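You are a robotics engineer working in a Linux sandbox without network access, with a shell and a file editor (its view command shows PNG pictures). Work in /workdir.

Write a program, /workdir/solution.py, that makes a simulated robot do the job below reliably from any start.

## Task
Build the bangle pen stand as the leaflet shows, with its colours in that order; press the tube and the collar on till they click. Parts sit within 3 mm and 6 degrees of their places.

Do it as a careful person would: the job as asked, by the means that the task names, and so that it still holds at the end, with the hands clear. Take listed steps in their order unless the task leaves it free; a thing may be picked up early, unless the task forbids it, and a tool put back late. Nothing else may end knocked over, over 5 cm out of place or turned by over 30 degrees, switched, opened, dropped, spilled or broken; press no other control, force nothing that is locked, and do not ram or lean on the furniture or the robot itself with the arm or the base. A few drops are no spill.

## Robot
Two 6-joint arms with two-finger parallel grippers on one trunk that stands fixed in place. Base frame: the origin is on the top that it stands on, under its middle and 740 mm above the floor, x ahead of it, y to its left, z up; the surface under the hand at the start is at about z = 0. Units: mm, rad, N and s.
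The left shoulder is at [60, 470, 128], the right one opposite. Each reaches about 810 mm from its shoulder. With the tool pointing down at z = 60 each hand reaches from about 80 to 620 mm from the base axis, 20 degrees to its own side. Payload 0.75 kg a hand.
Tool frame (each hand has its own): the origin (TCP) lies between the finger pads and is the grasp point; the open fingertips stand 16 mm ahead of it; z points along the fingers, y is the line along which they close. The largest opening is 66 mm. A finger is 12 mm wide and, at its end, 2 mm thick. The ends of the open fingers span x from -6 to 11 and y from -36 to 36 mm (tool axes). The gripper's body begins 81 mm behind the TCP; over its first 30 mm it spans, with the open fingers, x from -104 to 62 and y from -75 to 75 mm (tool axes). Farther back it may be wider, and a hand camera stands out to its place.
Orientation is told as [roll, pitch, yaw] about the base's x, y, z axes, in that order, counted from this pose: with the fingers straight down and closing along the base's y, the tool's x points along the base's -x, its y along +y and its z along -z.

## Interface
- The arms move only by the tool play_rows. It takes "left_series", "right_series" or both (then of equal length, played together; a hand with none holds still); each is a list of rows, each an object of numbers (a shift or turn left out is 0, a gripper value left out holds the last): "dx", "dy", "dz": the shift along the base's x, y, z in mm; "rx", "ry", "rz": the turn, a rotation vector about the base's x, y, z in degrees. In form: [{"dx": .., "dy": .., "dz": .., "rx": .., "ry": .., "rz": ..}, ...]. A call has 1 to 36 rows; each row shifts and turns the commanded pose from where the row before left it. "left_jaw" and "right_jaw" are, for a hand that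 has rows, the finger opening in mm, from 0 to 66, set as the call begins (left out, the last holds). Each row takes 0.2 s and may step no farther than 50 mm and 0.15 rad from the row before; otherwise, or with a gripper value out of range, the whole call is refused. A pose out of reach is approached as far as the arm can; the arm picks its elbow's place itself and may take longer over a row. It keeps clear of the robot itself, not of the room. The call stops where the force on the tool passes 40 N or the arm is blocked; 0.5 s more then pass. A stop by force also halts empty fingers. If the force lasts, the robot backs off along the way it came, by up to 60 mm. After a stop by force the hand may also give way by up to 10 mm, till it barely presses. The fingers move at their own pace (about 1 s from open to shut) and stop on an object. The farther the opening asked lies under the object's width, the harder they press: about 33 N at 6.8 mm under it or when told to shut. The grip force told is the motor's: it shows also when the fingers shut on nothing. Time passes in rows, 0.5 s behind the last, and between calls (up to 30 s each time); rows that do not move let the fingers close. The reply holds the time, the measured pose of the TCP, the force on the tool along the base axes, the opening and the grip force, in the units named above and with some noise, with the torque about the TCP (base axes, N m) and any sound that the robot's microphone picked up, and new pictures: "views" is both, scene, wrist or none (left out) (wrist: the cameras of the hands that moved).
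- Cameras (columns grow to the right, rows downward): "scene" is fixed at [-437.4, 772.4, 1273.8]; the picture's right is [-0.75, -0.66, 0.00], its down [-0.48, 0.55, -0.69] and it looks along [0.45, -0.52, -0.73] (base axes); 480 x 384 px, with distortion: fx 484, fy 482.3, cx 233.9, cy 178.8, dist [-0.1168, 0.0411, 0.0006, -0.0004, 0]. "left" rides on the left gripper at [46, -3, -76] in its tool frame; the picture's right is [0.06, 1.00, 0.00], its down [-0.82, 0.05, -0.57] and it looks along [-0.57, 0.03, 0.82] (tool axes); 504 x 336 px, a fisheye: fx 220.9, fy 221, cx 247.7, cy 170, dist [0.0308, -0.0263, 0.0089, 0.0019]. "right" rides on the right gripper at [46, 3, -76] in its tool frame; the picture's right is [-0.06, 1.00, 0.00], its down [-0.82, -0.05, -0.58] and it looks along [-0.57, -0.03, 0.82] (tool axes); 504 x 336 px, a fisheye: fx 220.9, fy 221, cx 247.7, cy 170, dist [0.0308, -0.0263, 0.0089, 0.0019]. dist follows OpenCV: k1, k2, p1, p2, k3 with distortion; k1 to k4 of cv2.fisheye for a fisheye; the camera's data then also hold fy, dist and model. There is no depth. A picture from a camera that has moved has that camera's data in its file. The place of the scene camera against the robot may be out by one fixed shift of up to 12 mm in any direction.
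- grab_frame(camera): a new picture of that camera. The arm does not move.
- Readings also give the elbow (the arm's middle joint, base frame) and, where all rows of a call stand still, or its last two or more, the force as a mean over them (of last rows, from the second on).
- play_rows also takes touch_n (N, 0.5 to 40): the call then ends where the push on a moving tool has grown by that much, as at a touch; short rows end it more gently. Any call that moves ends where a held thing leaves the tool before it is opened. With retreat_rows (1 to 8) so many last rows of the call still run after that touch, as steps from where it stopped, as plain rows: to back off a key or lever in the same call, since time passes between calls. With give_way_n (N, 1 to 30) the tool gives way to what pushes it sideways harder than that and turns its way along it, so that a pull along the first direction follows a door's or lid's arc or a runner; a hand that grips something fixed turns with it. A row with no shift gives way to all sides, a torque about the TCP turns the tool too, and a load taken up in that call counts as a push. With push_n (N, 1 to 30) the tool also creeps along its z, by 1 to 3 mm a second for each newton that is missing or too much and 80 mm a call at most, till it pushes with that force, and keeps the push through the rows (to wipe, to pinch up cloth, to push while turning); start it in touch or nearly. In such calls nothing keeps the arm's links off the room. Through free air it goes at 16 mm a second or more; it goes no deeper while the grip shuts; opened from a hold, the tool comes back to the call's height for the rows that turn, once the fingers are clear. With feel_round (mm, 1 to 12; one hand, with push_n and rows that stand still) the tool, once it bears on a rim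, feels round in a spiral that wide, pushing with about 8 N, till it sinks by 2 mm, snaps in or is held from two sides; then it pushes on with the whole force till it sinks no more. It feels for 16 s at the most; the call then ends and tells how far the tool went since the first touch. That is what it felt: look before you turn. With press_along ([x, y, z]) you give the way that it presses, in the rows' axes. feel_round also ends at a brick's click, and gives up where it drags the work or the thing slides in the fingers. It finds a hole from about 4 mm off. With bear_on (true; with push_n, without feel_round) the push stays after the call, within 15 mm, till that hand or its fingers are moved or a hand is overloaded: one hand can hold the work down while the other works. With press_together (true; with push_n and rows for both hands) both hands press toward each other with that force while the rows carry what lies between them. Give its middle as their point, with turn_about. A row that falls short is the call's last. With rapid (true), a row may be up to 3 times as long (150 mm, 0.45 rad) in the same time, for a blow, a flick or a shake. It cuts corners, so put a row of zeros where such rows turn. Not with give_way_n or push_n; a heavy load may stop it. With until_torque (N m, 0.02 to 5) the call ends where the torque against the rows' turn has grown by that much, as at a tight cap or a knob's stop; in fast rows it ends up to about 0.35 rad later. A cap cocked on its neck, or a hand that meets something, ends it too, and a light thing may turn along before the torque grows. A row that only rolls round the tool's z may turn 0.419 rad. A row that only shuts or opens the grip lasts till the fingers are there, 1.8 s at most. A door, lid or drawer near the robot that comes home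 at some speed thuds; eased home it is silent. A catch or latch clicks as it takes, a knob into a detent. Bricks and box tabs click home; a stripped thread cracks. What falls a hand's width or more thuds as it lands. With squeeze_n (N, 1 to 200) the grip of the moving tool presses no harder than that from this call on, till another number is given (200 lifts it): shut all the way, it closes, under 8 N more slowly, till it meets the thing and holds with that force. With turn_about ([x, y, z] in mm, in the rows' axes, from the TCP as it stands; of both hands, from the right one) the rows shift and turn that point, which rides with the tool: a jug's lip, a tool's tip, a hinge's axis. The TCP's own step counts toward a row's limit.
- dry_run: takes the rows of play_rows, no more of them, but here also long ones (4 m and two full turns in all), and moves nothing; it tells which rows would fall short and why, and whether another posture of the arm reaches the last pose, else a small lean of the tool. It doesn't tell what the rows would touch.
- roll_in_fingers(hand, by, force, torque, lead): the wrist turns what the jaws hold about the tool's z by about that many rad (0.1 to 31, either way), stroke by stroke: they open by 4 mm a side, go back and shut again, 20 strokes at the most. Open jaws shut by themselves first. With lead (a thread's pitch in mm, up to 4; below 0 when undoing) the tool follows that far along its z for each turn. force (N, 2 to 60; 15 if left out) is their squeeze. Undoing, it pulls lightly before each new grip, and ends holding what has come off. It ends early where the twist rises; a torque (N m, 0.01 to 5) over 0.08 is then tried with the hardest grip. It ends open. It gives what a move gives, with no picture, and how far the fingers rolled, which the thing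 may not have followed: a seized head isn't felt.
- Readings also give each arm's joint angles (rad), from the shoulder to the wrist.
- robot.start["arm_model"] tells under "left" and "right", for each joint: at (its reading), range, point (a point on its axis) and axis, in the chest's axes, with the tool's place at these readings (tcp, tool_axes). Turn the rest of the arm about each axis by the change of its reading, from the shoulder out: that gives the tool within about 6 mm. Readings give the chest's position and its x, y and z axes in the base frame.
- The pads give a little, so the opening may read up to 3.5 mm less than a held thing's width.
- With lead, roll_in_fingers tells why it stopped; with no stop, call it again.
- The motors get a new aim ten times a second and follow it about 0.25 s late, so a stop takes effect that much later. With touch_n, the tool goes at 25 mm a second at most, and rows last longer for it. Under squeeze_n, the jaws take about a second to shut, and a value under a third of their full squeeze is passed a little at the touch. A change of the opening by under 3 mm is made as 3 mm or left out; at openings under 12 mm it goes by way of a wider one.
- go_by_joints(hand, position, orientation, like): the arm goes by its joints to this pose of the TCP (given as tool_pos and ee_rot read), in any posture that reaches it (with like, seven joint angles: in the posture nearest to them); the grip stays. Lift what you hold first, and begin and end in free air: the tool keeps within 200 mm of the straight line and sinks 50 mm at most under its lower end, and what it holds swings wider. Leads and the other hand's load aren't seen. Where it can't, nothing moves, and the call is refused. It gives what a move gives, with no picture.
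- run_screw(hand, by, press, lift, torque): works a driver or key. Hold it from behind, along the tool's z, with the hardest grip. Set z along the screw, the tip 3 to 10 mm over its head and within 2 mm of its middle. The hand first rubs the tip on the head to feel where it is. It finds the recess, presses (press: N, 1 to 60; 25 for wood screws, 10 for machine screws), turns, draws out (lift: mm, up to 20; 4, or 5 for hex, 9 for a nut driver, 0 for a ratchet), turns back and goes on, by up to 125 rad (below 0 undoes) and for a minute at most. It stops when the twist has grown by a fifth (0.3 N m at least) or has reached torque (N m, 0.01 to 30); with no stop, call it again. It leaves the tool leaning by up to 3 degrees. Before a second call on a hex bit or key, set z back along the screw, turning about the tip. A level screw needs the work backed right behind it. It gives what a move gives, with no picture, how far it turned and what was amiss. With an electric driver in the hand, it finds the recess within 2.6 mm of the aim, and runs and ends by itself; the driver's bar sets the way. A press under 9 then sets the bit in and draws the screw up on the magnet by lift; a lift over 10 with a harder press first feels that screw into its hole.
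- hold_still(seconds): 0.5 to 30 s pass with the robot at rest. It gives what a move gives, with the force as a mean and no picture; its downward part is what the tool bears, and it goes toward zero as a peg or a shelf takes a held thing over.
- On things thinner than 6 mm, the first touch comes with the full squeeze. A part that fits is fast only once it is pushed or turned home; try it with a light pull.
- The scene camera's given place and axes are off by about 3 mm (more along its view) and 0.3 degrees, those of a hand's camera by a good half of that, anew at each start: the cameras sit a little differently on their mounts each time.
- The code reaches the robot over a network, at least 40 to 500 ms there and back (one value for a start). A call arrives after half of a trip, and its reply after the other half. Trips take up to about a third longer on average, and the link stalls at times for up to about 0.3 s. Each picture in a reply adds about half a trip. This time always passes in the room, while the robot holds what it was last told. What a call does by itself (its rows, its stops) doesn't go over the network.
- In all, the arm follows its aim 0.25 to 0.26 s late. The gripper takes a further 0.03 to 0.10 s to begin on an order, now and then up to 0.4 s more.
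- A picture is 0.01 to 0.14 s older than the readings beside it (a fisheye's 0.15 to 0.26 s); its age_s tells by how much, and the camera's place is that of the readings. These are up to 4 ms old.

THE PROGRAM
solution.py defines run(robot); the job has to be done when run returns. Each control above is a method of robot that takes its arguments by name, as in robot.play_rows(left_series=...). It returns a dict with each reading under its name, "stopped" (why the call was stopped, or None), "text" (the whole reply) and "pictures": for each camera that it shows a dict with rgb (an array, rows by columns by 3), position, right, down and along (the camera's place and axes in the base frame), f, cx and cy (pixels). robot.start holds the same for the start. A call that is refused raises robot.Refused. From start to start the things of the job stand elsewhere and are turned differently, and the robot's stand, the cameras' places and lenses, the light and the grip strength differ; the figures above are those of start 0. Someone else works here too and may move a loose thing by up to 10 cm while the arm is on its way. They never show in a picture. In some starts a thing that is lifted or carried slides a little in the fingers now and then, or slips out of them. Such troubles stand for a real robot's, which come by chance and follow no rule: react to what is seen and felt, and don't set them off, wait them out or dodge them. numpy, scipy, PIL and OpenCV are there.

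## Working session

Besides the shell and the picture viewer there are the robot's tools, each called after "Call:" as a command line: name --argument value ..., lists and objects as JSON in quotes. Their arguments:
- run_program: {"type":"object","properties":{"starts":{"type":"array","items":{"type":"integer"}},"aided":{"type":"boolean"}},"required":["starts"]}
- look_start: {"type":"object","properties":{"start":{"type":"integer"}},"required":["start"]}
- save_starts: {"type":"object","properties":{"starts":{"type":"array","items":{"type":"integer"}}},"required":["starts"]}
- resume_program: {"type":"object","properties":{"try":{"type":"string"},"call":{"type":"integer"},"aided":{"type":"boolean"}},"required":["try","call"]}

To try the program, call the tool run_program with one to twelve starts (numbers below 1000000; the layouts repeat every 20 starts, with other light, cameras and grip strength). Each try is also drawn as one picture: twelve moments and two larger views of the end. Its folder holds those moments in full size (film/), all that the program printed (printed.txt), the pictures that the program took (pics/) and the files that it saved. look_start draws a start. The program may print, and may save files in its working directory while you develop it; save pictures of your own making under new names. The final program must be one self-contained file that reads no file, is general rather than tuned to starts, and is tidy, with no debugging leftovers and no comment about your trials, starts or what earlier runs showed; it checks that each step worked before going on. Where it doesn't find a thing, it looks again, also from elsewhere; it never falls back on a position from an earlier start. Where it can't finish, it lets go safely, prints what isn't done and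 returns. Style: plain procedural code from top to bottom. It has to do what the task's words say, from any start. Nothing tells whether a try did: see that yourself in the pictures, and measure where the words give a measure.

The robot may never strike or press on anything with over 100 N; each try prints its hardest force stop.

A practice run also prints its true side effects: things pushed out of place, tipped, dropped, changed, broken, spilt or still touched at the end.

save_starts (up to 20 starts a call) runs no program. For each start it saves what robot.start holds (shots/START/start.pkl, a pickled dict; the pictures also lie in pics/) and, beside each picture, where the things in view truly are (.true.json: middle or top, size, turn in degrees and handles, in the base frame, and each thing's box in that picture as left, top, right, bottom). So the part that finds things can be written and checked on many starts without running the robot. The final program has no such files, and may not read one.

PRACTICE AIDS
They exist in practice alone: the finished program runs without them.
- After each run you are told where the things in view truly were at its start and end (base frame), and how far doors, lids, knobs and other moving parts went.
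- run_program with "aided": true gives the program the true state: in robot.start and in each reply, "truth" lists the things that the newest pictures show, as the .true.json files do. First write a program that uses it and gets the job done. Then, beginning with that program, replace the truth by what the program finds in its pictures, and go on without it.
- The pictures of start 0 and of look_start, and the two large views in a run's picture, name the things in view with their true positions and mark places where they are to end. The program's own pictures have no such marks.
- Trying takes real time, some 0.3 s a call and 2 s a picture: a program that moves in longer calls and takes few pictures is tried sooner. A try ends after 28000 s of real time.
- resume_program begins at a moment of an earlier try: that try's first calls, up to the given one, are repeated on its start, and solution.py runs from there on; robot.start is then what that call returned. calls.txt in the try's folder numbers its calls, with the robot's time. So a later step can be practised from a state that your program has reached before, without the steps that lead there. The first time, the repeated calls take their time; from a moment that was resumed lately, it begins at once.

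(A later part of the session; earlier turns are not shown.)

```bash
cd /workdir; cat src/p4_motion.py src/p5_plan.py
```

```text
# ---------------------------------------------------------------- motion

STIFFNESS = np.array([150, 360, 190, 50, 50, 10]) * 1000.  # N mm per rad


def lag(q, heading):
    """How far the joints come to rest from their command: friction holds them back, and two of them sag."""
    reach = (rot(Y * q[1]) @ UPPER_ARM)[0] + FOREARM * np.sin(q[1] + q[2])
    friction = np.array([2, .034 * reach, 9, 2, 2.5, 2])
    return (np.array([0, .034 * reach + 1, 14, 0, 0, 0]) - heading * friction) / 1000


def new_arm(side, start):
    """An arm's state: its commanded pose, and its errors (joint zeros, tool shift, base shift, camera turn)."""
    q = joints_for(side, read_pose(start, side))
    return SimpleNamespace(q=q, command=forward(side, q - lag(q, 0)), offset=np.zeros(6), heading=np.zeros(6),
                           errors=np.zeros(15), camera_shift=np.zeros(3), opening=start[side + '_width'])


def true_pose(w, side, q=None):
    """Where the tool really is at these joint readings."""
    errors = w.arms[side].errors
    position, axes = forward(side, (w.arms[side].q if q is None else q) + errors[:6])
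    return position + axes @ errors[6:9] + errors[9:12], axes


def true_joints(w, side, pose):
    """The joint readings at which the tool really is at this pose, or None."""
    errors = w.arms[side].errors
    q = joints_for(side, (pose[0] - pose[1] @ errors[6:9] - errors[9:12], pose[1]))
    return None if q is None else q - errors[:6]


def camera_pose(w, pic):
    arm = w.arms[pic['side']]
    mount = pic['mount'][0] + arm.camera_shift, pic['mount'][1] @ rot(arm.errors[12:])
    return compose(true_pose(w, pic['side'], pic['q']), mount)


def take_reply(w, reply):
    w.reply = reply
    w.clicked |= any(line.startswith('heard') and ('snap' in line or 'click' in line) for line in reply['text'].splitlines())
    for side, arm in w.arms.items():
        q = joints_for(side, read_pose(reply, side))
        if q is not None:
            arm.heading = np.where(abs(q - arm.q) > .0025, np.sign(q - arm.q), arm.heading)
            arm.q = q
        arm.opening = reply[side + '_width']


def rows_through(poses, step=35, turn_step=.14):
    """Rows that lead from the first of some poses through the others."""
    rows = []
    for a, b in zip(poses, poses[1:]):
        shift, turn = b[0] - a[0], rotvec(b[1] @ a[1].T)
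        count = int(max(norm(shift) / step, norm(turn) / turn_step)) + 1
        values = np.r_[shift, np.degrees(turn)] / count
        rows += [dict(zip(('dx', 'dy', 'dz', 'rx', 'ry', 'rz'), values.tolist()))] * count
    return rows


def can_reach(w, side, *poses):
    """Asks the robot whether the arm gets to some true poses in turn without meeting its own body."""
    corners = [w.arms[side].q] + [true_joints(w, side, pose) for pose in poses]
    if any(q is None for q in corners):
        return False
    path = [forward(side, q) for a, b in zip(corners, corners[1:]) for q in np.linspace(a, b, 7)[1:]]
    rows = rows_through([w.arms[side].command] + path, np.inf, np.inf)
    return 'fall short' not in w.robot.dry_run(**{side + '_series': rows})['text']


def play(w, side, path, rest=0, jaw=None, step=35, **options):
    """Plays commanded poses as rows, with `rest` still rows at the end. Tells why it stopped, if it did."""
    arm = w.arms[side]
    path = [arm.command] + path
    rows, arm.command = rows_through(path, step) + [{}] * rest, path[-1]
    views = options.pop('views', 'none')
    if jaw is not None:
        options[side + '_jaw'] = float(jaw)
    for first in range(0, len(rows), 36):
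        options.update({side + '_series': rows[first:first + 36], 'views': views if first + 36 >= len(rows) else 'none'})
        take_reply(w, w.robot.play_rows(**options))
        if w.reply['stopped'] or 'out of reach' in w.reply['text']:
            arm.command = read_pose(w.reply, side)
            break
    return w.reply['stopped']


def joint_path(start, end, size=.07):
    return np.linspace(start, end, int(abs(end - start).max() / size) + 2)[1:]


def follow(w, side, path, **options):
    """Takes the joint readings along a path, leading each joint by its friction and sag."""
    arm = w.arms[side]
    commands, last, heading = [], arm.q, arm.heading
    for q in path:
        heading = np.where(abs(q - last) > .001, np.sign(q - last), heading)
        commands.append(q - lag(q, heading) - arm.offset)
        last = q
    before = arm.q
    stopped = play(w, side, [forward(side, q) for q in commands], **options)
    if stopped:
        raise Trouble(f'the {side} arm was stopped: {stopped}')
    arm.offset += .4 * np.clip(arm.q - path[-1], -.015, .015) * (abs(arm.q - before) > .01)


def straight(w, side, pose, **options):
    """Moves the tool in a straight line to a true pose."""
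    position, axes = true_pose(w, side)
    turn = rotvec(pose[1] @ axes.T)
    shares = np.linspace(0, 1, int(max(norm(pose[0] - position) / 12, norm(turn) / .08)) + 2)[1:]
    path = [true_joints(w, side, (position + t * (pose[0] - position), rot(t * turn) @ axes)) for t in shares]
    if any(q is None for q in path):
        raise Trouble('a place is out of reach')
    follow(w, side, path, **options)


def nudge(w, side, pose, point):
    """A short move, counted from the last command, that takes a point of the tool to where `pose` would put it."""
    arm, axes = w.arms[side], true_pose(w, side)[1]
    q, command = true_joints(w, side, (pose[0] + (pose[1] - axes) @ point, axes)), joints_for(side, arm.command)
    if q is None or command is None:
        raise Trouble('a place is out of reach')
    heading = np.where(abs(q - arm.q) > .0007, np.sign(q - arm.q), arm.heading)
    lead = (lag(q, arm.heading) - lag(q, heading)) * [.7, .7, .7, 0, .5, 0]
    stopped = play(w, side, [forward(side, command + q - arm.q + lead)], step=2.5)
    arm.heading = heading
    return stopped


def miss(w, side, pose, point):
    """How far a point of the tool is from where `pose` would put it."""
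    position, axes = true_pose(w, side)
    return position - pose[0] + (axes - pose[1]) @ point


def backed(pose, way, distance):
    return pose[0] - distance * way, pose[1]


def glide(w, side, pose, point=16 * Z, way=-Z, size=5):
    """Closes in on a pose along a way, in short moves that correct the drift. Gives how far short of it the tool stays."""
    stalled, corrections = 0, 0
    off = miss(w, side, pose, point)
    while stalled < 9 and corrections < 3 and (off @ way < -1.5 or norm(np.cross(off, way)) > 1.3):
        left = -off @ way
        step = size if left > size + 1.5 else max(left, 0)
        stopped = nudge(w, side, backed(pose, way, left - step), point)
        off = miss(w, side, pose, point)
        advance = left + off @ way
        stalled = 9 if stopped else 0 if advance > .6 * step else stalled + step - advance
        corrections += step < 1.5
    return -off @ way


def set_jaw(w, side, opening, **options):
    """Opens or shuts the fingers with the arm at rest, and gives the opening that they come to."""
    play(w, side, [], rest=2 + int(abs(w.arms[side].opening - opening) / 14), jaw=opening, **options)
    return w.arms[side].opening


def look(w, side):
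    """Takes a picture. Of the earlier ones, only what the calibration needs is kept."""
    play(w, side, [], rest=1, views='wrist')
    w.pics = [{key: pic[key] for key in ('side', 'q', 'mount', 'sightings')} for pic in w.pics]
    w.pics.append(read_picture(w, side, w.reply))
    return w.pics[-1]


def raised(pose, height):
    return pose[0] + Z * height, pose[1]


def press(w, side, pose, force, point=(0, 0, 16), **options):
    """Aims at a true pose, and beyond it by just the joints' give under a downward force at a point of the tool."""
    arm, q = w.arms[side], true_joints(w, side, pose)
    if q is None:
        raise Trouble('a place is out of reach')
    (position, axes), points, directions = chain(side, q + arm.errors[:6])
    torque = np.cross(directions, position + axes @ point - points) @ (-force * Z)
    command = q + torque / STIFFNESS - lag(q, np.sign(torque) * (abs(torque) > 300)) - arm.offset
    return play(w, side, [forward(side, command)], step=4, rest=1, **options)


# ---------------------------------------------------------------- room for the arms

# Radius and half height.
SIZES = dict(dict.fromkeys(BANGLES + [SPARE], (29.5, 7.5)), foot=(53, 13), collar=(29.5, 5.5), tube=(24.5, 42),
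             divider=(21.5, 46))
LYING = dict(dict.fromkeys(BANGLES + ['collar'], 29.5), tube=24.5, divider=15.5)  # height of the axis of a part on its side
LEAFLET_LEAN = np.radians(27)


def hand_points(opening):
    """Points on the outside of the fingers, the gripper's body, its camera and the wrist (tool frame)."""
    points = [(x, sign * (opening / 2 + y), 16 - back) for back in (0, 6, 13, 22, 35, 52, 74) for sign in (1, -1)
              for x in (-6 - .35 * back, 0, min(8 + .27 * back, 25)) for y in (.1 * back, 2.2 + .42 * back)]
    points += itertools.product((-45, -12, 22), (-75, -45, -15, 15, 45, 75), (-81, -111))
    points += itertools.product((-104, -75), (-22, 0, 22), (-81, -111))
    points += itertools.product((32, 62), (-24, 0, 24), (-68, -90, -115))
    points += [(50 * np.cos(a), 50 * np.sin(a), z) for a in np.arange(8) * np.pi / 4 for z in (-150, -190, -230)]
    return np.array(points, float)


FINGER_POINTS = 84
WIDE, NARROW = 66, 16
HAND_POINTS = {opening: hand_points(opening) for opening in (WIDE, NARROW)}


def opening_for(name):
    """How far the fingers are open next to a part: the divider is held by one vane."""
    return NARROW if name == 'divider' else WIDE


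def body_points(pose, opening=WIDE):
    return HAND_POINTS[opening] @ pose[1].T + pose[0]


def part_points(name, pose):
    radius, half = SIZES[name]
    return np.vstack([circle(radius, height, 8)[0] for height in (-half, 0, half)]) @ pose[1].T + pose[0]


def gap_to(points, name, pose):
    local = (points - pose[0]) @ pose[1]
    out, up = np.hypot(local[:, 0], local[:, 1]) - SIZES[name][0], abs(local[:, 2]) - SIZES[name][1]
    return (np.hypot(np.maximum(out, 0), np.maximum(up, 0)) + np.minimum(np.maximum(out, up), 0)).min()


def ground(w, points):
    """Height of the board or the table under some points."""
    return BOARD_TOP * (abs(points[..., :2] - w.parts['foot'][0][:2] - [40, 0]) < [143, 283]).all(-1)


def grounded(w, name, pose):
    """A part's pose, raised if it would lie within the board or the table."""
    (radius, half), rise = SIZES[name], abs(pose[1][2, 2])
    tilted = half * rise + radius * norm(pose[1][:2, 2]) - 1
    lowest = max(ground(w, pose[0]) + half, tilted) if rise > .7 else ground(w, pose[0]) + LYING[name]
    return raised(pose, max(lowest - pose[0][2], 0))


def clearance(w, points, but=()):
    """The least gap from some points to the parts, the robot's mast and shoulders, and the leaflet behind the board."""
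    x, y, z = points.T
    behind = max(pose[0][0] + (195 if name == 'foot' else SIZES[name][0] + 5) for name, pose in w.parts.items()) - x
    mast = np.hypot(x + .4 * np.maximum(z - 80, 0), y) - np.interp(z, (80, 130), (54, 32))
    shoulders = np.hypot(x - 60, abs(y) - 470) - np.interp(z, (75, 110), (110, 60))
    gaps = [(behind * np.cos(LEAFLET_LEAN) + z * np.sin(LEAFLET_LEAN)).min(), mast.min(), shoulders.min()]
    return min(gaps + [gap_to(points, name, pose) for name, pose in w.parts.items() if name not in but])


def strain(side, q):
    """How awkward a posture is: 0 is easy, and infinite where a joint, the wrist's lock or the elbow's room forbids it."""
    if q is None:
        return np.inf
    margins = np.r_[q - JOINT_LOW, JOINT_HIGH - q, q[2] - .42, q[4] - .2]
    elbow_out = 470 - (300 * np.sin(q[1]) + 59.5 * np.cos(q[1]) - 59.5) * np.sin(q[0])
    if margins.min() < .07 or elbow_out > (550 if side == 'right' else 620):
        return np.inf
    return 60 * (np.maximum(.45 - margins, 0) ** 2).sum() + .5 * abs(q[5]) + abs(q[3])


def strain_at(w, side, *poses):
    return max(strain(side, true_joints(w, side, pose)) for pose in poses)


def other(side):
    return 'left' if side == 'right' else 'right'


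def crowding(w, side, path):
    """How much too near the hand, with what it holds, comes to anything along a joint path; 0 if the way is clear."""
    total, held = 0, w.held.get(side)
    for q in path:
        pose = true_pose(w, side, q)
        points = body_points(pose)
        if held:
            points = np.vstack([points, part_points(held.name, compose(pose, held.pose))])
        gaps = [clearance(w, points), points[:, 2].min() - 21]
        if other(side) in w.held:
            gaps.append(gap_to(points, *held_part(w, other(side))))
        total += max(14 - min(gaps), 0) ** 2 + 20 * (strain(side, q) == np.inf)
    return total


def travel(w, side, pose, **options):
    """Goes to a true pose: straight up, across by the joints at a height where the way is clear, and straight down."""
    start, end = true_pose(w, side), true_joints(w, side, pose)
    if end is None:
        raise Trouble('a place is out of reach')
    near = norm(pose[0] - start[0]) < 60 and norm(rotvec(pose[1] @ start[1].T)) < .6
    paths = []
    for back, height in itertools.product((0, 50), (0, 140, 170, 200, 250)[not near:]):
        columns = [[raised(p, up) for up in np.linspace(0, max(height - p[0][2], 0), 5)]
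                   for p in (backed(start, start[1][:, 2], back), pose)]
        rise, sink = ([q for q in (true_joints(w, side, p) for p in column) if strain(side, q) < np.inf] for column in columns)
        corners = [w.arms[side].q] + rise + ([home_joints(side)] if height > 200 else []) + sink[::-1] + [end]
        path = np.vstack([joint_path(a, b) for a, b in zip(corners, corners[1:]) if abs(a - b).max() > 1e-4] or [end])
        paths.append((crowding(w, side, path[1:-2]), path))
        if paths[-1][0] == 0:
            break
    follow(w, side, min(paths, key=lambda option: option[0])[1], **options)


def home_joints(side):
    return joints_for(side, (np.array([300, 360 * SIDES[side], 230.]), aim(-.4 * SIDES[side])))


def park(w, side):
    if abs(w.arms[side].q - home_joints(side)).max() > .1:
        travel(w, side, true_pose(w, side, home_joints(side)))


# ---------------------------------------------------------------- choice of grips

def end_grip(name, lean, depth=None):
    """The tool's pose in a part's frame, over its top: across a round part, or on the faces of one vane of the divider."""
    axes = aim(0, lean)
    aside = 13.5 - 8 * lean if name == 'divider' else 0
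    depth = depth or GRIP_DEPTH[name] + 4 * lean ** 2
    return Z * depth - X * aside - 15 * axes[:, 2], axes


def turns_of(name):
    """The turns about its axis at which a part may be held, and may end."""
    return np.radians(np.arange(0, 360, 90 if name == 'divider' else 10))


def spun(pose, turn):
    """A pose turned about its own z."""
    return pose[0], pose[1] @ rot(Z * turn)


def over_foot(w, height, turn=0.):
    return np.r_[w.parts['foot'][0][:2], height], rot(Z * turn)


def plan_placing(w, side, name, grip):
    """The cost of putting a part in its place with this grip, and the part's best turn about the stand's axis."""
    options = []
    for turn in turns_of(name):
        low, high = (compose(over_foot(w, height, turn), grip) for height in (SEAT[name], ABOVE[name]))
        cost = strain_at(w, side, low, high)
        if cost < np.inf:
            points = body_points(low)
            gap = min(clearance(w, points, w.built + [name]), clearance(w, points[FINGER_POINTS:], [name]) + 8)
            options.append((cost + 3 * max(15 - gap, 0) + 100 * (gap < 3), turn))
    return min(options, default=(np.inf, 0.))


def grasp_cost(w, side, name, pose):
    """The cost of taking a part with the tool at `pose`, coming from above. What has been tried costs more."""
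    cost = strain_at(w, side, pose, raised(pose, HOVER))
    if cost == np.inf:
        return cost
    points = body_points(pose, opening_for(name))
    gap = min(clearance(w, points + Z * up, [name]) for up in (0, HOVER / 2, HOVER))
    low = points[:, 2] - ground(w, points)
    cost += 15 * sum(norm(pose[0] - tried[0]) < 12 and norm(rotvec(pose[1] @ tried[1].T)) < .35 for tried in w.tried)
    return cost + 2 * max(14 - gap, 0) + 100 * (gap < 2) + 100 * (low.min() < .5 or low[36:].min() < 8)


def plan_top_grasp(w, name):
    """The part's pose, the arm and the grip for taking it by its top. Of a bangle on its edge, either face may be the top."""
    faces = [w.parts[name]]
    if name in BANGLES and not is_upright(faces[0]):
        faces.append(compose(faces[0], (np.zeros(3), rot(X * np.pi))))
    leans = np.radians(range(0, 29, 7) if name == 'divider' else range(-49, 50, 7))
    options = []
    for lean, side in itertools.product(sorted(leans, key=abs), SIDES):
        if any(option[0] < 25 * abs(lean) for option in options):
            break
        placing = plan_placing(w, side, name, end_grip(name, lean))[0] + 25 * abs(lean)
        for face, turn in itertools.product(faces, turns_of(name)) if placing < np.inf else ():
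            grip = compose(spun(ORIGIN, turn), end_grip(name, lean))
            options.append((placing + grasp_cost(w, side, name, compose(face, grip)), face, side, grip))
    return cheapest(options, name)


def cheapest(options, name):
    best = min(options, key=lambda option: option[0], default=[np.inf])
    if best[0] >= 100:
        raise Trouble(f'there is no room to take the {name}')
    return best[1:]


def plan_side_grasp(w, name):
    """The part's pose, the arm and the grip for taking it across its lower half, so that the other hand can take its top."""
    position, axes = w.parts[name]
    heading = np.arctan2(axes[1, 2], axes[0, 2])
    short, cants = (23, [45, -45]) if name == 'divider' else (7, [0, 15, -15, 30, -30])
    options = []
    for side in SIDES:
        placing = min(plan_placing(w, other(side), name, end_grip(name, lean))[0] + 25 * lean
                      for lean in np.radians([0, 7, 14, 21]))
        for along, lean, roll, cant in itertools.product((-14, -24, -6), np.radians([0, 15, 30, -15]), (0, np.pi), np.radians(cants)):
            tool = rot(axes[:, 2] * cant) @ aim(heading, lean, roll)
            pose = position + along * axes[:, 2] - short * tool[:, 2], tool
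            cost = placing + grasp_cost(w, side, name, pose) + abs(along + 14) / 4 + 5 * abs(lean) + 10 * abs(cant) + 5 * (lean < 0)
            options.append((cost, w.parts[name], side, compose(inverse(w.parts[name]), pose)))
    return cheapest(options, name)


def plan_handover(w, giver):
    """Where the held part is offered top first, and the other hand's grip on it."""
    held, taker = w.held[giver], other(giver)
    name, turns = held.name, np.radians(np.arange(0, 360, 15))
    lean = min(np.radians([0, 7, 14, 21]), key=lambda a: plan_placing(w, taker, name, end_grip(name, a))[0] + 25 * a)
    grips = [compose(spun(ORIGIN, turn), end_grip(name, lean)) for turn in turns_of(name)]
    pair_gaps = [norm(body_points(grip)[:, None] - body_points(inverse(held.pose))).min() for grip in grips]
    options = []
    for x, z, heading, rise in itertools.product((220, 280, 340), (130, 170), np.radians([60, 90, 120]), np.radians([15, 35, 55])):
        part = np.array([x, 0., z]), rot(Z * heading * SIDES[taker]) @ rot(Y * (np.pi / 2 - rise))
        giving, turn = min((strain_at(w, giver, compose(spun(part, turn), inverse(held.pose))), turn) for turn in turns)
        if giving == np.inf:
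            continue
        part = spun(part, turn)
        backed = part[0] + HOVER * part[1][:, 2], part[1]
        taking, k = min((strain_at(w, taker, compose(part, grip), compose(backed, grip)) + 2 * max(22 - pair_gaps[k], 0), k)
                        for k, grip in enumerate(grips))
        points = np.vstack([body_points(compose(part, inverse(held.pose))), body_points(compose(part, grips[k])),
                            body_points(compose(backed, grips[k])), part_points(name, part)])
        gap = min(clearance(w, points), points[:, 2].min() - BOARD_TOP)
        options.append((giving + taking + z / 40 + 2 * max(30 - gap, 0) + 100 * (gap < 12), part, grips[k]))
    return cheapest(options, name)


def plan_setting_down(w, side):
    """A free place on the board for the held part."""
    held = w.held[side]
    options = []
    for dx, dy, turn in itertools.product(range(-60, 141, 40), range(-240, 241, 40), np.radians(np.arange(0, 360, 30))):
        axes = rot(Z * turn) @ held.resting
        part = grounded(w, held.name, (over_foot(w, 0)[0] + [dx, dy, 0], axes))
        gap = clearance(w, np.vstack([part[0], part_points(held.name, part)]))
        if gap > 15:
            options.append((grasp_cost(w, side, held.name, compose(part, inverse(held.pose))) + max(50 - gap, 0) / 15, part))
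    return cheapest(options, held.name)[0]
```

```bash
cd /workdir; cat src/p6_steps.py src/p7_handle.py src/p8_run.py
```

```text
# ---------------------------------------------------------------- looking around

# Places of the left tool (the right one mirrors them): x, y, z, then heading, lean and roll in degrees.
SURVEY = [(320, 250, 220, 10, 20, 20), (330, 290, 190, -50, 0, -30), (210, 300, 220, 25, -22, 0), (170, 230, 200, -35, -12, 0),
          (200, 60, 200, -85, -10, 0), (330, 40, 200, -35, 15, 0), (300, 150, 190, -130, -15, 0)]


def survey_pose(side, view, lift):
    x, y, z, heading, lean, roll = view
    s = SIDES[side]
    return np.array([x, s * y, z + lift]), aim(*np.radians([s * heading, lean, s * roll]))


def survey(w):
    """Looks over the board with both hands, calibrates them and finds the parts. Failing that, it looks from higher up."""
    replies = [(side, w.reply) for side in SIDES]
    follow(w, 'right', joint_path(w.arms['right'].q, home_joints('right')))
    for lift in (0, 30):
        for side in SIDES:
            for view in SURVEY:
                path = joint_path(w.arms[side].q, joints_for(side, survey_pose(side, view, lift)))
                follow(w, side, path, rest=2, views='wrist')
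                replies.append((side, w.reply))
            follow(w, side, joint_path(w.arms[side].q, home_joints(side)))
        w.pics = [read_picture(w, side, reply) for side, reply in replies]
        for side in SIDES:
            calibrate_camera(w, side)
        w.pics = [read_picture(w, side, reply) for side, reply in replies]
        if first_calibration(w):
            find(w, w.pics, 'tube')
            find(w, w.pics, 'divider')
            return
    raise Trouble('the foot is not to be seen')


def held_part(w, side):
    """Name and pose of the part in a hand."""
    held = w.held[side]
    return held.name, compose(true_pose(w, side), held.pose)


def refit(w, pic, name):
    """Fits a loose part near its noted place."""
    pose = w.parts[name]
    if name == 'tube':
        return refit_tube(w, [pic], pose)
    if name in ROUND_PARTS and is_upright(pose):
        return refit_round([pic], name, pose[0])
    return best_fit([pic], name, [pose], [6, 6, 2, .02, .02, .15])


def observe(w, side):
    """Takes a picture, refines the calibration with it, and notes loose parts that have been moved into its view."""
    pic = look(w, side)
    scene = hidden(pic, [held_part(w, hand) for hand in w.held] + [(name, w.parts[name]) for name in w.built[1:]])
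    confirmed = add_sightings(w, scene)
    pic['sightings'] = scene['sightings']
    calibrate(w, [2, 1, 1])
    scene['pose'] = pic['pose']
    for name in set(ROUND_PARTS + ['divider']) - set(confirmed + w.built + [held.name for held in w.held.values()]):
        if name == 'divider' and name in w.parts and refit(w, scene, name):
            continue
        fit = seek(w, [scene], name)
        if fit and fit.match > .7 and fit.view > .7 and angle(pic['pose'][0] - fit.pose[0], Z) < 1:
            if norm(fit.pose[0] - w.parts.get(name, fit.pose)[0]) < 150:
                note_part(w, name, fit.pose)
    return pic, scene


def look_at(w, point, distance=150):
    """Takes a picture of a point from above it, with the hand that gets there more easily; None if neither does."""
    options = []
    for side, lean, back in itertools.product(SIDES, np.radians([0, 15, 30, 45]), (0, 50)):
        toward = unit((point - shoulder(side)) * [1, 1, 0])
        axes = aim(np.arctan2(toward[1], toward[0]), lean)
        pose = point - back * toward - distance * axes[:, 2], axes
        gap = clearance(w, body_points(pose))
        options.append((strain_at(w, side, pose) + 10 * lean + back / 10 + max(40 - gap, 0) + 100 * (gap < 15), side, pose))
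    cost, side, pose = min(options, key=lambda option: option[0])
    if cost < 100:
        park(w, other(side))
        travel(w, side, pose, rest=2, jaw=WIDE)
        return observe(w, side)[1]


def search(w, name, near):
    """Looks for a part over the board and around it, beginning near to where it was."""
    places = [over_foot(w, 30)[0] + [x, y, 0] for x in (-190, -80, 30, 140) for y in (-360, -240, -120, 0, 120, 240, 360)]
    for place in [np.r_[near[:2], 30]] + sorted(places, key=lambda place: norm(place - near)):
        scene = look_at(w, place, 170)
        if scene and find(w, [scene], name):
            return
    raise Trouble(f'the {name} is not to be seen')


def measure_held(w, side):
    """Takes a picture and measures how the part sits in the hand; raises Trouble if it is gone."""
    held = w.held[side]
    pic, scene = observe(w, side)
    view = dict(pic, pose=compose(inverse(true_pose(w, side)), pic['pose']))
    slack = [4, .7, 4, .03, .15, .03] if held.name == 'divider' else [4, 1, 4, .06, .15, .1]
    gripped = held.name == 'divider' or w.arms[side].opening > 40
    best = gripped and best_fit([view], held.name, [held.pose], slack, .45, 120, .8 if held.name in ('tube', 'divider') else .6)
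    if not best or best.view < .38 or norm(best.pose[0] - held.pose[0]) > 25:
        raise Trouble(f'the {held.name} is not in the hand')
    held.pose = best.pose
    return scene


def stand_axis(w, scene):
    """Where a picture shows the middle of the foot, which has some play between its pegs."""
    place = w.parts['foot'][0]
    foot = fit_part([scene], 'foot', w.parts['foot'], [3, 3, .7, .005, .005, .005], (6, 3, 2))
    if foot.view > .4 and foot.match > .55:
        place = foot.pose[0]
    return place[:2]


# ---------------------------------------------------------------- handling the parts

def forget(w, name):
    """Drops a part from the known ones, keeping only where to look for it first."""
    w.mark_of.pop(name, None)
    if name in w.parts:
        w.last_seen[name] = w.parts.pop(name)[0]


def close_on(w, side, name, pose, grip, way, resting=np.eye(3)):
    """Closes in on a part at `pose` and shuts the fingers on it; `resting` is how it may be set down with this grip."""
    if opening_for(name) < WIDE:
        set_jaw(w, side, opening_for(name))
    if glide(w, side, compose(pose, grip), way=way, size=6) > 5:
        raise Trouble(f'something stops the fingers short of the {name}')
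    opening = set_jaw(w, side, 0, squeeze_n=SQUEEZE[name])
    width = 1 if name == 'divider' else 2 * SIZES[name][0] - 1
    if abs(opening - width) > 4 or w.reply[side + '_grip_force'] < 2:
        raise Trouble(f'the fingers have missed the {name}')
    position, axes = compose(inverse(true_pose(w, side)), pose)
    w.held[side] = SimpleNamespace(name=name, pose=(position * [1, 0, 1], axes), resting=resting)


def let_go(w, side, way, distance):
    """Takes the strain off the arm, opens the fingers and draws the hand back against the way it came."""
    arm = w.arms[side]
    play(w, side, [forward(side, arm.q - lag(arm.q, 0) - arm.offset)], step=3)
    set_jaw(w, side, opening_for(w.held.pop(side).name))
    straight(w, side, backed(true_pose(w, side), way, distance))


def reach_for(w, side, name, planned, grip, way):
    """Brings the open hand up to a loose part, looking twice on the way.

    Gives the part's pose, or None if it has moved or the arm can't get there.
    """
    w.parts[name] = planned
    w.tried.append(compose(planned, grip))
    park(w, other(side))
    if not can_reach(w, side, backed(w.tried[-1], way, HOVER), w.tried[-1]):
        return None
    travel(w, side, backed(w.tried[-1], way, HOVER), rest=2, jaw=WIDE)
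    for distance in (22, None):
        scene = observe(w, side)[1]
        fit = refit(w, scene, name)
        if not fit:
            forget(w, name)
            find(w, [scene], name)
            return None
        pose = grounded(w, name, fit.pose)
        if norm(pose[0] - planned[0]) > 8 or norm(rotvec(pose[1] @ planned[1].T)) > .2:
            note_part(w, name, pose)
            return None
        if distance:
            straight(w, side, backed(compose(pose, grip), way, distance), rest=2)
    return pose


def hand_over(w, giver):
    """Offers the held part top first, and takes it with the other hand."""
    taker, name = other(giver), w.held[giver].name
    part, grip = plan_handover(w, giver)
    travel(w, giver, compose(part, inverse(w.held[giver].pose)), rest=2)
    measure_held(w, giver)
    part = held_part(w, giver)[1]
    way = -part[1][:, 2]
    travel(w, taker, backed(compose(part, grip), way, HOVER), rest=2, jaw=WIDE)
    for distance in (30, None):
        fit = best_fit([observe(w, taker)[0]], name, [part], [3, 3, 3, .02, .02, .02], .6, 45)
        if fit and norm(fit.pose[0] - part[0]) < 10 and angle(fit.pose[1][:, 2], -way) < .1:
            part, way = fit.pose, -fit.pose[1][:, 2]
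        if distance:
            straight(w, taker, backed(compose(part, grip), way, distance), rest=2)
    close_on(w, taker, name, part, grip, way)
    let_go(w, giver, true_pose(w, giver)[1][:, 2], 55)
    measure_held(w, taker)
    park(w, giver)
    return taker


def pick_up(w, name):
    """Takes a loose part, and gives the arm that then holds it by its top."""
    for _ in range(12):
        if name not in w.parts:
            search(w, name, w.last_seen.get(name, w.parts['foot'][0]))
        w.parts[name] = grounded(w, name, w.parts[name])
        by_top = is_upright(w.parts[name]) or name in ROUND_PARTS
        pose, side, grip = plan_top_grasp(w, name) if by_top else plan_side_grasp(w, name)
        way = -pose[1][:, 2] if is_upright(pose) else compose(pose, grip)[1][:, 2] if name == 'divider' else -Z
        pose = reach_for(w, side, name, pose, grip, way)
        if pose:
            close_on(w, side, name, pose, grip, way, np.eye(3) if by_top else pose[1])
            forget(w, name)
            straight(w, side, raised(true_pose(w, side), HOVER), rest=2)
            measure_held(w, side)
            return side if by_top else hand_over(w, side)
    raise Trouble(f'the {name} cannot be taken')


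def bring_above(w, side):
    """Takes the held part upright above the stand, and gives its turn about the stand's axis."""
    held = w.held[side]
    cost, turn = plan_placing(w, side, held.name, inverse(held.pose))
    if cost >= 100:
        raise Trouble(f'the {held.name} is held awkwardly')
    travel(w, side, compose(over_foot(w, ABOVE[held.name], turn), inverse(held.pose)), rest=2)
    return turn


def put_on(w, side, name):
    """Lowers the held part into its place on the stand, and lets go."""
    held, turn = w.held[side], bring_above(w, side)

    def tilt():
        return angle(held_part(w, side)[1][1][:, 2], Z)

    def tool_for(height):
        return compose((np.r_[centre, height], rot(Z * turn)), inverse(held.pose))

    def lower_to(height, size):
        glide(w, side, tool_for(height), held.pose[0] - SIZES[name][1] * held.pose[1][:, 2], size=size)

    for attempt in range(8):
        centre = stand_axis(w, measure_held(w, side))
        if tilt() > .25:
            turn = bring_above(w, side)
            continue
        if norm(rotvec(tool_for(0)[1] @ true_pose(w, side)[1].T)) > .025:
            straight(w, side, tool_for(ENTRY[name] + 17), rest=2)
        lower_to(ENTRY[name] + 10, 6)
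        centre = stand_axis(w, measure_held(w, side))
        if tilt() > .05 and attempt < 2:
            continue
        lower_to(max(ENTRY[name] - 10, SEAT[name]), 4)
        measure_held(w, side)
        height = held_part(w, side)[1][0][2]
        if w.clicked or (height < ENTRY[name] - 3.5 and tilt() < .2):
            break
        straight(w, side, raised(true_pose(w, side), ENTRY[name] + 18 - height), rest=2)
    else:
        raise Trouble(f'the {name} does not go on')
    centre = w.parts['foot'][0][:2]
    glide(w, side, tool_for(SEAT[name] + 8), size=12)
    glide(w, side, tool_for(SEAT[name] - .5))
    if name == 'divider':
        let_go(w, side, rot(Z * turn) @ unit(X - 3 * Z), 50)
    else:
        let_go(w, side, -Z, ABOVE[name] - SEAT[name])


def press_home(w, name):
    """Presses the tube or the collar with the fingertips, harder and harder, till it clicks."""
    depth, opening = PRESS_GRIP[name]
    options = [(plan_placing(w, side, name, end_grip(name, lean, depth)), side, lean)
               for side in SIDES for lean in np.radians([0, 7, 14])]
    (_, turn), side, lean = min(options, key=lambda option: option[0][0] + 25 * option[2])
    grip = end_grip(name, lean, depth)
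    park(w, other(side))
    travel(w, side, compose(over_foot(w, ABOVE[name], turn), grip), rest=2, jaw=WIDE)
    pose = compose((np.r_[stand_axis(w, observe(w, side)[1]), SEAT[name]], rot(Z * turn)), grip)
    set_jaw(w, side, opening, squeeze_n=200)
    glide(w, side, raised(pose, -2))
    for force in (8, 16, 24, 32):
        height = miss(w, side, pose, 16 * Z)[2]
        if w.clicked or height < -8 or press(w, side, raised(pose, height), force):
            break
    if name == 'tube':
        set_jaw(w, side, 6)
    straight(w, side, raised(pose, 45))


def set_down(w, side):
    """Puts the held part on a free place of the board."""
    held = w.held[side]
    part = plan_setting_down(w, side)
    pose = compose(part, inverse(held.pose))
    travel(w, side, raised(pose, 25), rest=2)
    glide(w, side, pose)
    note_part(w, held.name, part)
    let_go(w, side, -Z, HOVER)


def lift_to(w, side, height):
    """Lifts the tool straight up to some height, or as far as the arm gets."""
    pose = true_pose(w, side)
    for up in np.arange(height - pose[0][2], 5, -15):
        if strain_at(w, side, raised(pose, up)) < np.inf:
            straight(w, side, raised(pose, up))
            break


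def free_hands(w):
    """After a mishap: sets down what a hand still holds, opens the fingers and lifts them clear."""
    for side in sorted(SIDES, key=lambda side: side in w.held):
        if side in w.held:
            name, pose = held_part(w, side)
            w.last_seen[name] = pose[0]
            try:
                measure_held(w, side)
                lift_to(w, side, 200)
                set_down(w, side)
            except Trouble as trouble:
                print(f'{name}: {trouble}')
                w.held.pop(side, None)
        if w.arms[side].opening < WIDE - 3:
            set_jaw(w, side, WIDE)
        lift_to(w, side, 160)


# ---------------------------------------------------------------- the job

def view_stand(w, side):
    """A picture of the stand from aslant."""
    toward = unit((w.parts['foot'][0] - shoulder(side)) * [1, 1, 0])
    pose = over_foot(w, 160)[0] - 70 * toward, aim(np.arctan2(toward[1], toward[0]), .1)
    park(w, other(side))
    travel(w, side, pose, rest=2, jaw=WIDE)
    return observe(w, side)


def is_in_place(w, side, name):
    """Looks whether a part sits in its place on the stand."""
    pic, scene = view_stand(w, side)
    seat = np.r_[stand_axis(w, scene), SEAT[name]], np.eye(3)
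    if name in BANGLES:
        colours = [seen_at(pic, colour_map(pic, name), facing(pic, seat, 28, heights, .2)) for heights in ((1, 4, 7), (17, 20))]
        there, above = (colour.sum() / max(len(colour), 1) for colour in colours)
        return there > max(.35, above)
    fit = fit_part([pic], name, seat, [2, 2, 4, .03, .03, .1], (6, 3, 2), DIVIDER_TOP if name == 'divider' else None)
    return fit.match > .45 and norm(fit.pose[0] - seat[0]) < 7 and angle(fit.pose[1][:, 2], Z) < .12


def put_in_place(w, name):
    """Takes a part to its place once, and tells whether it is there afterwards."""
    side = 'left' if w.parts['foot'][0][1] > 0 else 'right'
    try:
        side = pick_up(w, name)
        put_on(w, side, name)
    except Trouble as trouble:
        print(f'{name}: {trouble}')
        forget(w, name)
        free_hands(w)
    return is_in_place(w, side, name) or is_in_place(w, other(side), name)


def add_part(w, name):
    """Gets a part into its place, beginning afresh when that goes wrong, and presses it home if it has to click."""
    w.clicked, w.tried = False, []
    for _ in range(ATTEMPTS):
        if put_in_place(w, name):
            break
        w.tumbled.add(name)
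    else:
        raise Trouble(f'the {name} is not in its place')
    forget(w, name)
    w.parts[name] = over_foot(w, SEAT[name])
    w.built.append(name)
    if name in PRESS_GRIP:
        for _ in range(4):
            if not w.clicked:
                press_home(w, name)
        if not w.clicked:
            raise Trouble(f'the {name} has not clicked')


def withdraw(w):
    """Lets go of whatever is held, and takes both hands away from the work."""
    try:
        free_hands(w)
        for side in SIDES if 'foot' in w.parts else ():
            park(w, side)
    except (Trouble, w.robot.Refused) as trouble:
        print(f'The hands stay where they are: {trouble}.')
        for side in SIDES:
            set_jaw(w, side, WIDE)


def run(robot):
    w = SimpleNamespace(robot=robot, reply=robot.start, arms={side: new_arm(side, robot.start) for side in SIDES},
                        pics=[], marks=[], mark_of={}, parts={}, last_seen={}, tried=[], held={}, built=['foot'],
                        tumbled=set(), clicked=False)
    todo = ['tube'] + BANGLES + ['divider', 'collar']
    try:
        survey(w)
        while todo:
            add_part(w, todo[0])
            todo.pop(0)
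        print('The pen stand is built.')
    except (Trouble, robot.Refused) as trouble:
        print(f'Stopped: {trouble}. Not done: {", ".join(todo)}.')
    withdraw(w)
```

```bash
cd /workdir; cat dev/dbg.py; cat dev/sm.py; cat dev/ed.py; awk 'length > 120 {print FILENAME": "FNR": "length}' src/*.py | wc -l; awk 'length > 130 {print FILENAME": "FNR": "length}' src/*.py
```

```text
# ======== dev only
import pickle,time,os,traceback
np.set_printoptions(precision=1,suppress=True,linewidth=200)
import builtins
def print(*a,**k):
    with open('log.txt','a') as f: builtins.print(*a,**k,file=f)
    s=' '.join(map(str,a))
    if s.startswith(('END','Stopped','The ')): builtins.print(s[:110])
class Spy:
    def __init__(s,robot,n=0): s.r=robot;s.n=n;s.start=robot.start;s.Refused=robot.Refused;s.log=[];s.truth={}
    def __getattr__(s,k):
        def f(**kw):
            r=getattr(s.r,k)(**kw);s.n+=1
            s.log.append((s.n,k,kw,{a:b for a,b in r.items() if a!='pictures'}))
            for t in r.get('truth') or []: s.truth[t['name']]=t
            extra=[l for l in r['text'].split('\n') if not l.startswith(('every row','left_','right_','clock','chest','left joints','right joints','truth','stops so far'))]
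            if r['stopped'] or extra: print(f'   !![{s.n}]',' / '.join(extra)[:300])
            return r
        return f
def slim(p): return {k:(v.astype(np.uint8) if k=='rgb' else v) for k,v in p.items() if k not in('maps','plan','saturation','hue','free')}
def checkpoint(w,tag):
    d={k:v for k,v in vars(w).items() if k not in('robot','reply')}
    d['pics']=[{k:v for k,v in slim(p).items() if k!='rgb'} for p in w.pics];d['n']=w.robot.n
    pickle.dump(d,open(f'ck_{tag}.pkl','wb'));print('== checkpoint',tag,'call',w.robot.n,'t',w.reply['clock'])
def restore(robot,path):
    d=pickle.load(open(path,'rb'));w=SimpleNamespace(**d);w.robot=Spy(robot,d['n']);w.reply=robot.start
    w.tried=[];w.tumbled=getattr(w,'tumbled',set())
    for a in w.arms.values():
        if not hasattr(a,'offset'): a.offset=np.zeros(6)
    return w
def dump(w):
    pickle.dump(dict(log=w.robot.log,pics=PICS,arms=w.arms,parts=w.parts,notes=NOTES),open('log.pkl','wb'))
NOTES=[];PICS=[]
def draw(pic,items,scale=2):
    im=cv2.resize(np.ascontiguousarray(pic['rgb'][:,:,::-1].astype(np.uint8)),None,fx=scale,fy=scale,interpolation=cv2.INTER_CUBIC)
    for name,pose in items:
        sh=SHAPES[name] if isinstance(name,str) else name
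        P=outline(sh,compose(inverse(pose),pic['pose'])[0])[0]
        for u in pixels(pic,P@pose[1].T+pose[0]): cv2.circle(im,tuple(np.round(((u+.5)*scale-.5)*16).astype(int)),12,(0,255,0),-1,cv2.LINE_AA,4)
    return im[::-1,::-1].copy()
def show(w,tag,pic,*items): cv2.imwrite(f'v{w.robot.n:03d}_{tag}.jpg',draw(pic,items))
def fmt(pose): return f'{pose[0]} {np.degrees(rotvec(pose[1]))}'
def tilt(pose): return f'{pose[0]} ax{pose[1][:,2]*57.3}'
def status(w,side,tag=''):
    r=w.reply;print(f'   {tag} [{w.robot.n}] tcp',true_pose(w,side)[0],'lag',(read_pose(r,side)[0]-w.arms[side].command[0]),'F',r[side+'_wrist_force'],'w',r[side+'_width'],r[side+'_grip_force'])
def truth(w,name):
    for k,t in w.robot.truth.items():
        if name in k and 'thin' not in k: return t['centre'],t['tilt'],t['yaw'],t['foot_top_z']
def wrap(fn,before=None,after=None):
    f=globals()[fn]
    def g(*a,**k):
        if before: before(*a,**k)
        try: r=f(*a,**k)
        except Trouble as e:
            if not getattr(e,'told',0): print('   XX',fn,e);e.told=1
            raise
        if after: after(r,*a,**k)
        return r
    globals()[fn]=g
LAST={}
def _fit(r,pics,name,*a,**k):
    if name not in LAST or r.match>LAST[name].match: LAST[name]=r
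wrap('fit_part',after=_fit)
wrap('hand_over',lambda w,s:print('  handover',s))
def _held(r,w,side):
    n,P=held_part(w,side);f=LAST.get(n);foot=np.r_[w.parts['foot'][0][:2],0]
    print(f'  [{w.robot.n}] held',side[0],n,tilt(w.held[side].pose),'m%.2f v%.2f'%(f.match,f.view),'| rel',tilt((P[0]-foot,P[1])),'w',w.arms[side].opening,truth(w,n) or '')
    NOTES.append(('held',w.robot.n,len(w.pics)-1,n,w.held[side].pose,P,truth(w,n),truth(w,'foot')))
    show(w,'held_'+n,w.pics[-1],(n,P),('foot',w.parts['foot']))
wrap('measure_held',lambda w,s:LAST.clear(),_held)
def _refit(r,w,pic,name):
    if TARGET[0]==name:
        print(f'  [{w.robot.n}] refit',name,r and (tilt(r.pose),r.pose[0]-w.parts[name][0],round(float(r.match),2),round(float(r.view),2)),truth(w,name) or '')
        show(w,'see_'+name,pic,(name,r.pose if r else w.parts[name]))
wrap('refit',after=_refit)
TARGET=[None]
def _pick(w,name): TARGET[0]=name;checkpoint(w,name)
wrap('add_part',_pick)
wrap('put_on',lambda w,s,n:checkpoint(w,'put_'+n))
wrap('press_home',lambda w,n:checkpoint(w,'press_'+n))
wrap('reach_for',lambda w,s,n,p,g,way:print('  reach',s,n,'lean %.0f'%np.degrees(angle(g[1][:,2],-Z))))
wrap('close_on',None,lambda r,w,s,n,*p:status(w,s,'closed'))
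wrap('glide',None,lambda r,w,s,p,point=16*Z,**k:print(f'   [{w.robot.n}] glide {r:.1f}',miss(w,s,p,point)))
wrap('press',None,lambda r,w,s,p,F,**k:status(w,s,f'press {F}'))
wrap('stand_axis',None,lambda r,w,s:print('   axis',r-w.parts['foot'][0][:2]))
def _note(w,name,pose):
    if name in w.parts and len(w.pics)>16 and norm(w.parts[name][0]-pose[0])>4: print('   MOVED',name,w.parts[name][0],pose[0],truth(w,name) or '')
wrap('note_part',_note)
wrap('search',lambda w,n,p:print('  SEARCH',n,p),lambda r,w,n,p:print('  SEARCH found',w.robot.n,tilt(w.parts[n]),truth(w,n) or ''))
def _inplace(r,w,side,name):
    f=LAST.get(name);foot=np.r_[w.parts['foot'][0][:2],0];pic=w.pics[-1]
    if name in BANGLES:
        out='%.2f'%seen_at(pic, colour_map(pic, name), facing(pic, over_foot(w,SEAT[name]), 28, (1, 4, 7), .2)).mean()
        print(f'  [{w.robot.n}] inplace',name,r,out,truth(w,name) or '',truth(w,'foot') or '');show(w,'check_'+name,pic,(name,over_foot(w,SEAT[name])))
    else:
        print(f'  [{w.robot.n}] inplace',name,r,fmt((f.pose[0]-foot,f.pose[1])),'m%.2f v%.2f'%(f.match,f.view),truth(w,name) or '',truth(w,'foot') or '');show(w,'check_'+name,pic,(name,f.pose))
    if not r: print('NOT IN PLACE',name,w.robot.n)
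wrap('is_in_place',None,_inplace)
wrap('stand_axis',lambda w,s:[LAST.pop(k) for k in list(LAST) if k not in [h.name for h in w.held.values()]])
wrap('observe',None,lambda r,w,s:PICS.append(dict(slim(r[0]),n=w.robot.n)))
W=[]
wrap('survey',lambda w:(W.append(w),setattr(w,'robot',Spy(w.robot))),lambda r,w:(PICS.extend(map(slim,w.pics)),print({n:p[0] for n,p in w.parts.items()})))
_run=run
def run(robot):
    try: _run(robot)
    finally: dump(W[0]);print('END calls',W[0].robot.n,'t',W[0].reply['clock'],'built',len(W[0].built),'MB',__import__('resource').getrusage(0).ru_maxrss//1024,'cpu',int(time.process_time()))
import sys,glob,re
for run in sorted(glob.glob(f'/workdir/runs/{sys.argv[1]}*')):
    L=open(run+'/log.txt').read().split('\n');print('##',run.split('/')[-1],[l for l in L if l.startswith('END')])
    out=[]
    for l in L:
        m=re.search(r'checkpoint (\w+) call (\d+)',l)
        if m and '_' not in m[1]: out.append(f'\n  {m[1][:3]}@{m[2]}')
        m=re.search(r'reach (\w)\w+ \w+ lean (\d+)',l)
        if m: out.append(m[1]+m[2])
        m=re.search(r' held .*? m([\d.]+) ',l)
        if m: out.append(m[1][1:] if m[1][0]=='0' else '1')
        m=re.search(r'inplace \w+ (\w)\w+ (.*)',l)
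        if m: out.append('IN:'+m[1]+' '+re.sub(r'\.0\b|, \[[^\]]*\]\)|\(|,','',m[2]))
        m=re.search(r'press (\d+) ',l)
        if m and 'tcp' in l: out.append('P'+m[1])
        if 'heard' in l: out.append(l.split('heard:')[1].strip().upper())
        elif '!![' in l: out.append('!!'+l[5:70])
        if 'XX' in l or 'MOVED' in l or 'SEARCH f' in l: out.append('{'+l.strip()[:110]+'}')
    s=' '.join(out)
    print(s if len(sys.argv)>2 else '\n'.join(l[:400] for l in s.split('\n') if re.search(r'\{|!!|IN:F|THUD',l) or l.count(' .')>(9 if 'tub' in l else 5)))
def sub(p,*pairs):
    s=open(p).read()
    for a,b in pairs:
        assert s.count(a)==1,(p,a,s.count(a))
        s=s.replace(a,b)
    open(p,'w').write(s)
def between(p,a,b=None):
    s=open(p).read();i=s.index(a)
    return s[i:s.index(b,i)] if b else s[i:]
28
src/p5_plan.py: 215: 134
src/p5_plan.py: 218: 132
src/p5_plan.py: 231: 131
```

```bash
cd /workdir; cat src/p*.py dev/dbg.py > solution.py; python3 -c "import ast;ast.parse(open('solution.py').read())"; grep -c INJECT solution.py; ls runs | tail -8; grep -n "" runs/032_start157/printed.txt | cut -c1-220 | tail -60
```

```text
0
031_start149
031_start150
031_start151
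031_start152
032_start153
032_start154
032_start156
032_start157
1:Stopped: the divider is not in its place. Not done: divider, collar.
2:END calls 725 t 1707.4 built 7 MB 376 cpu 229
```

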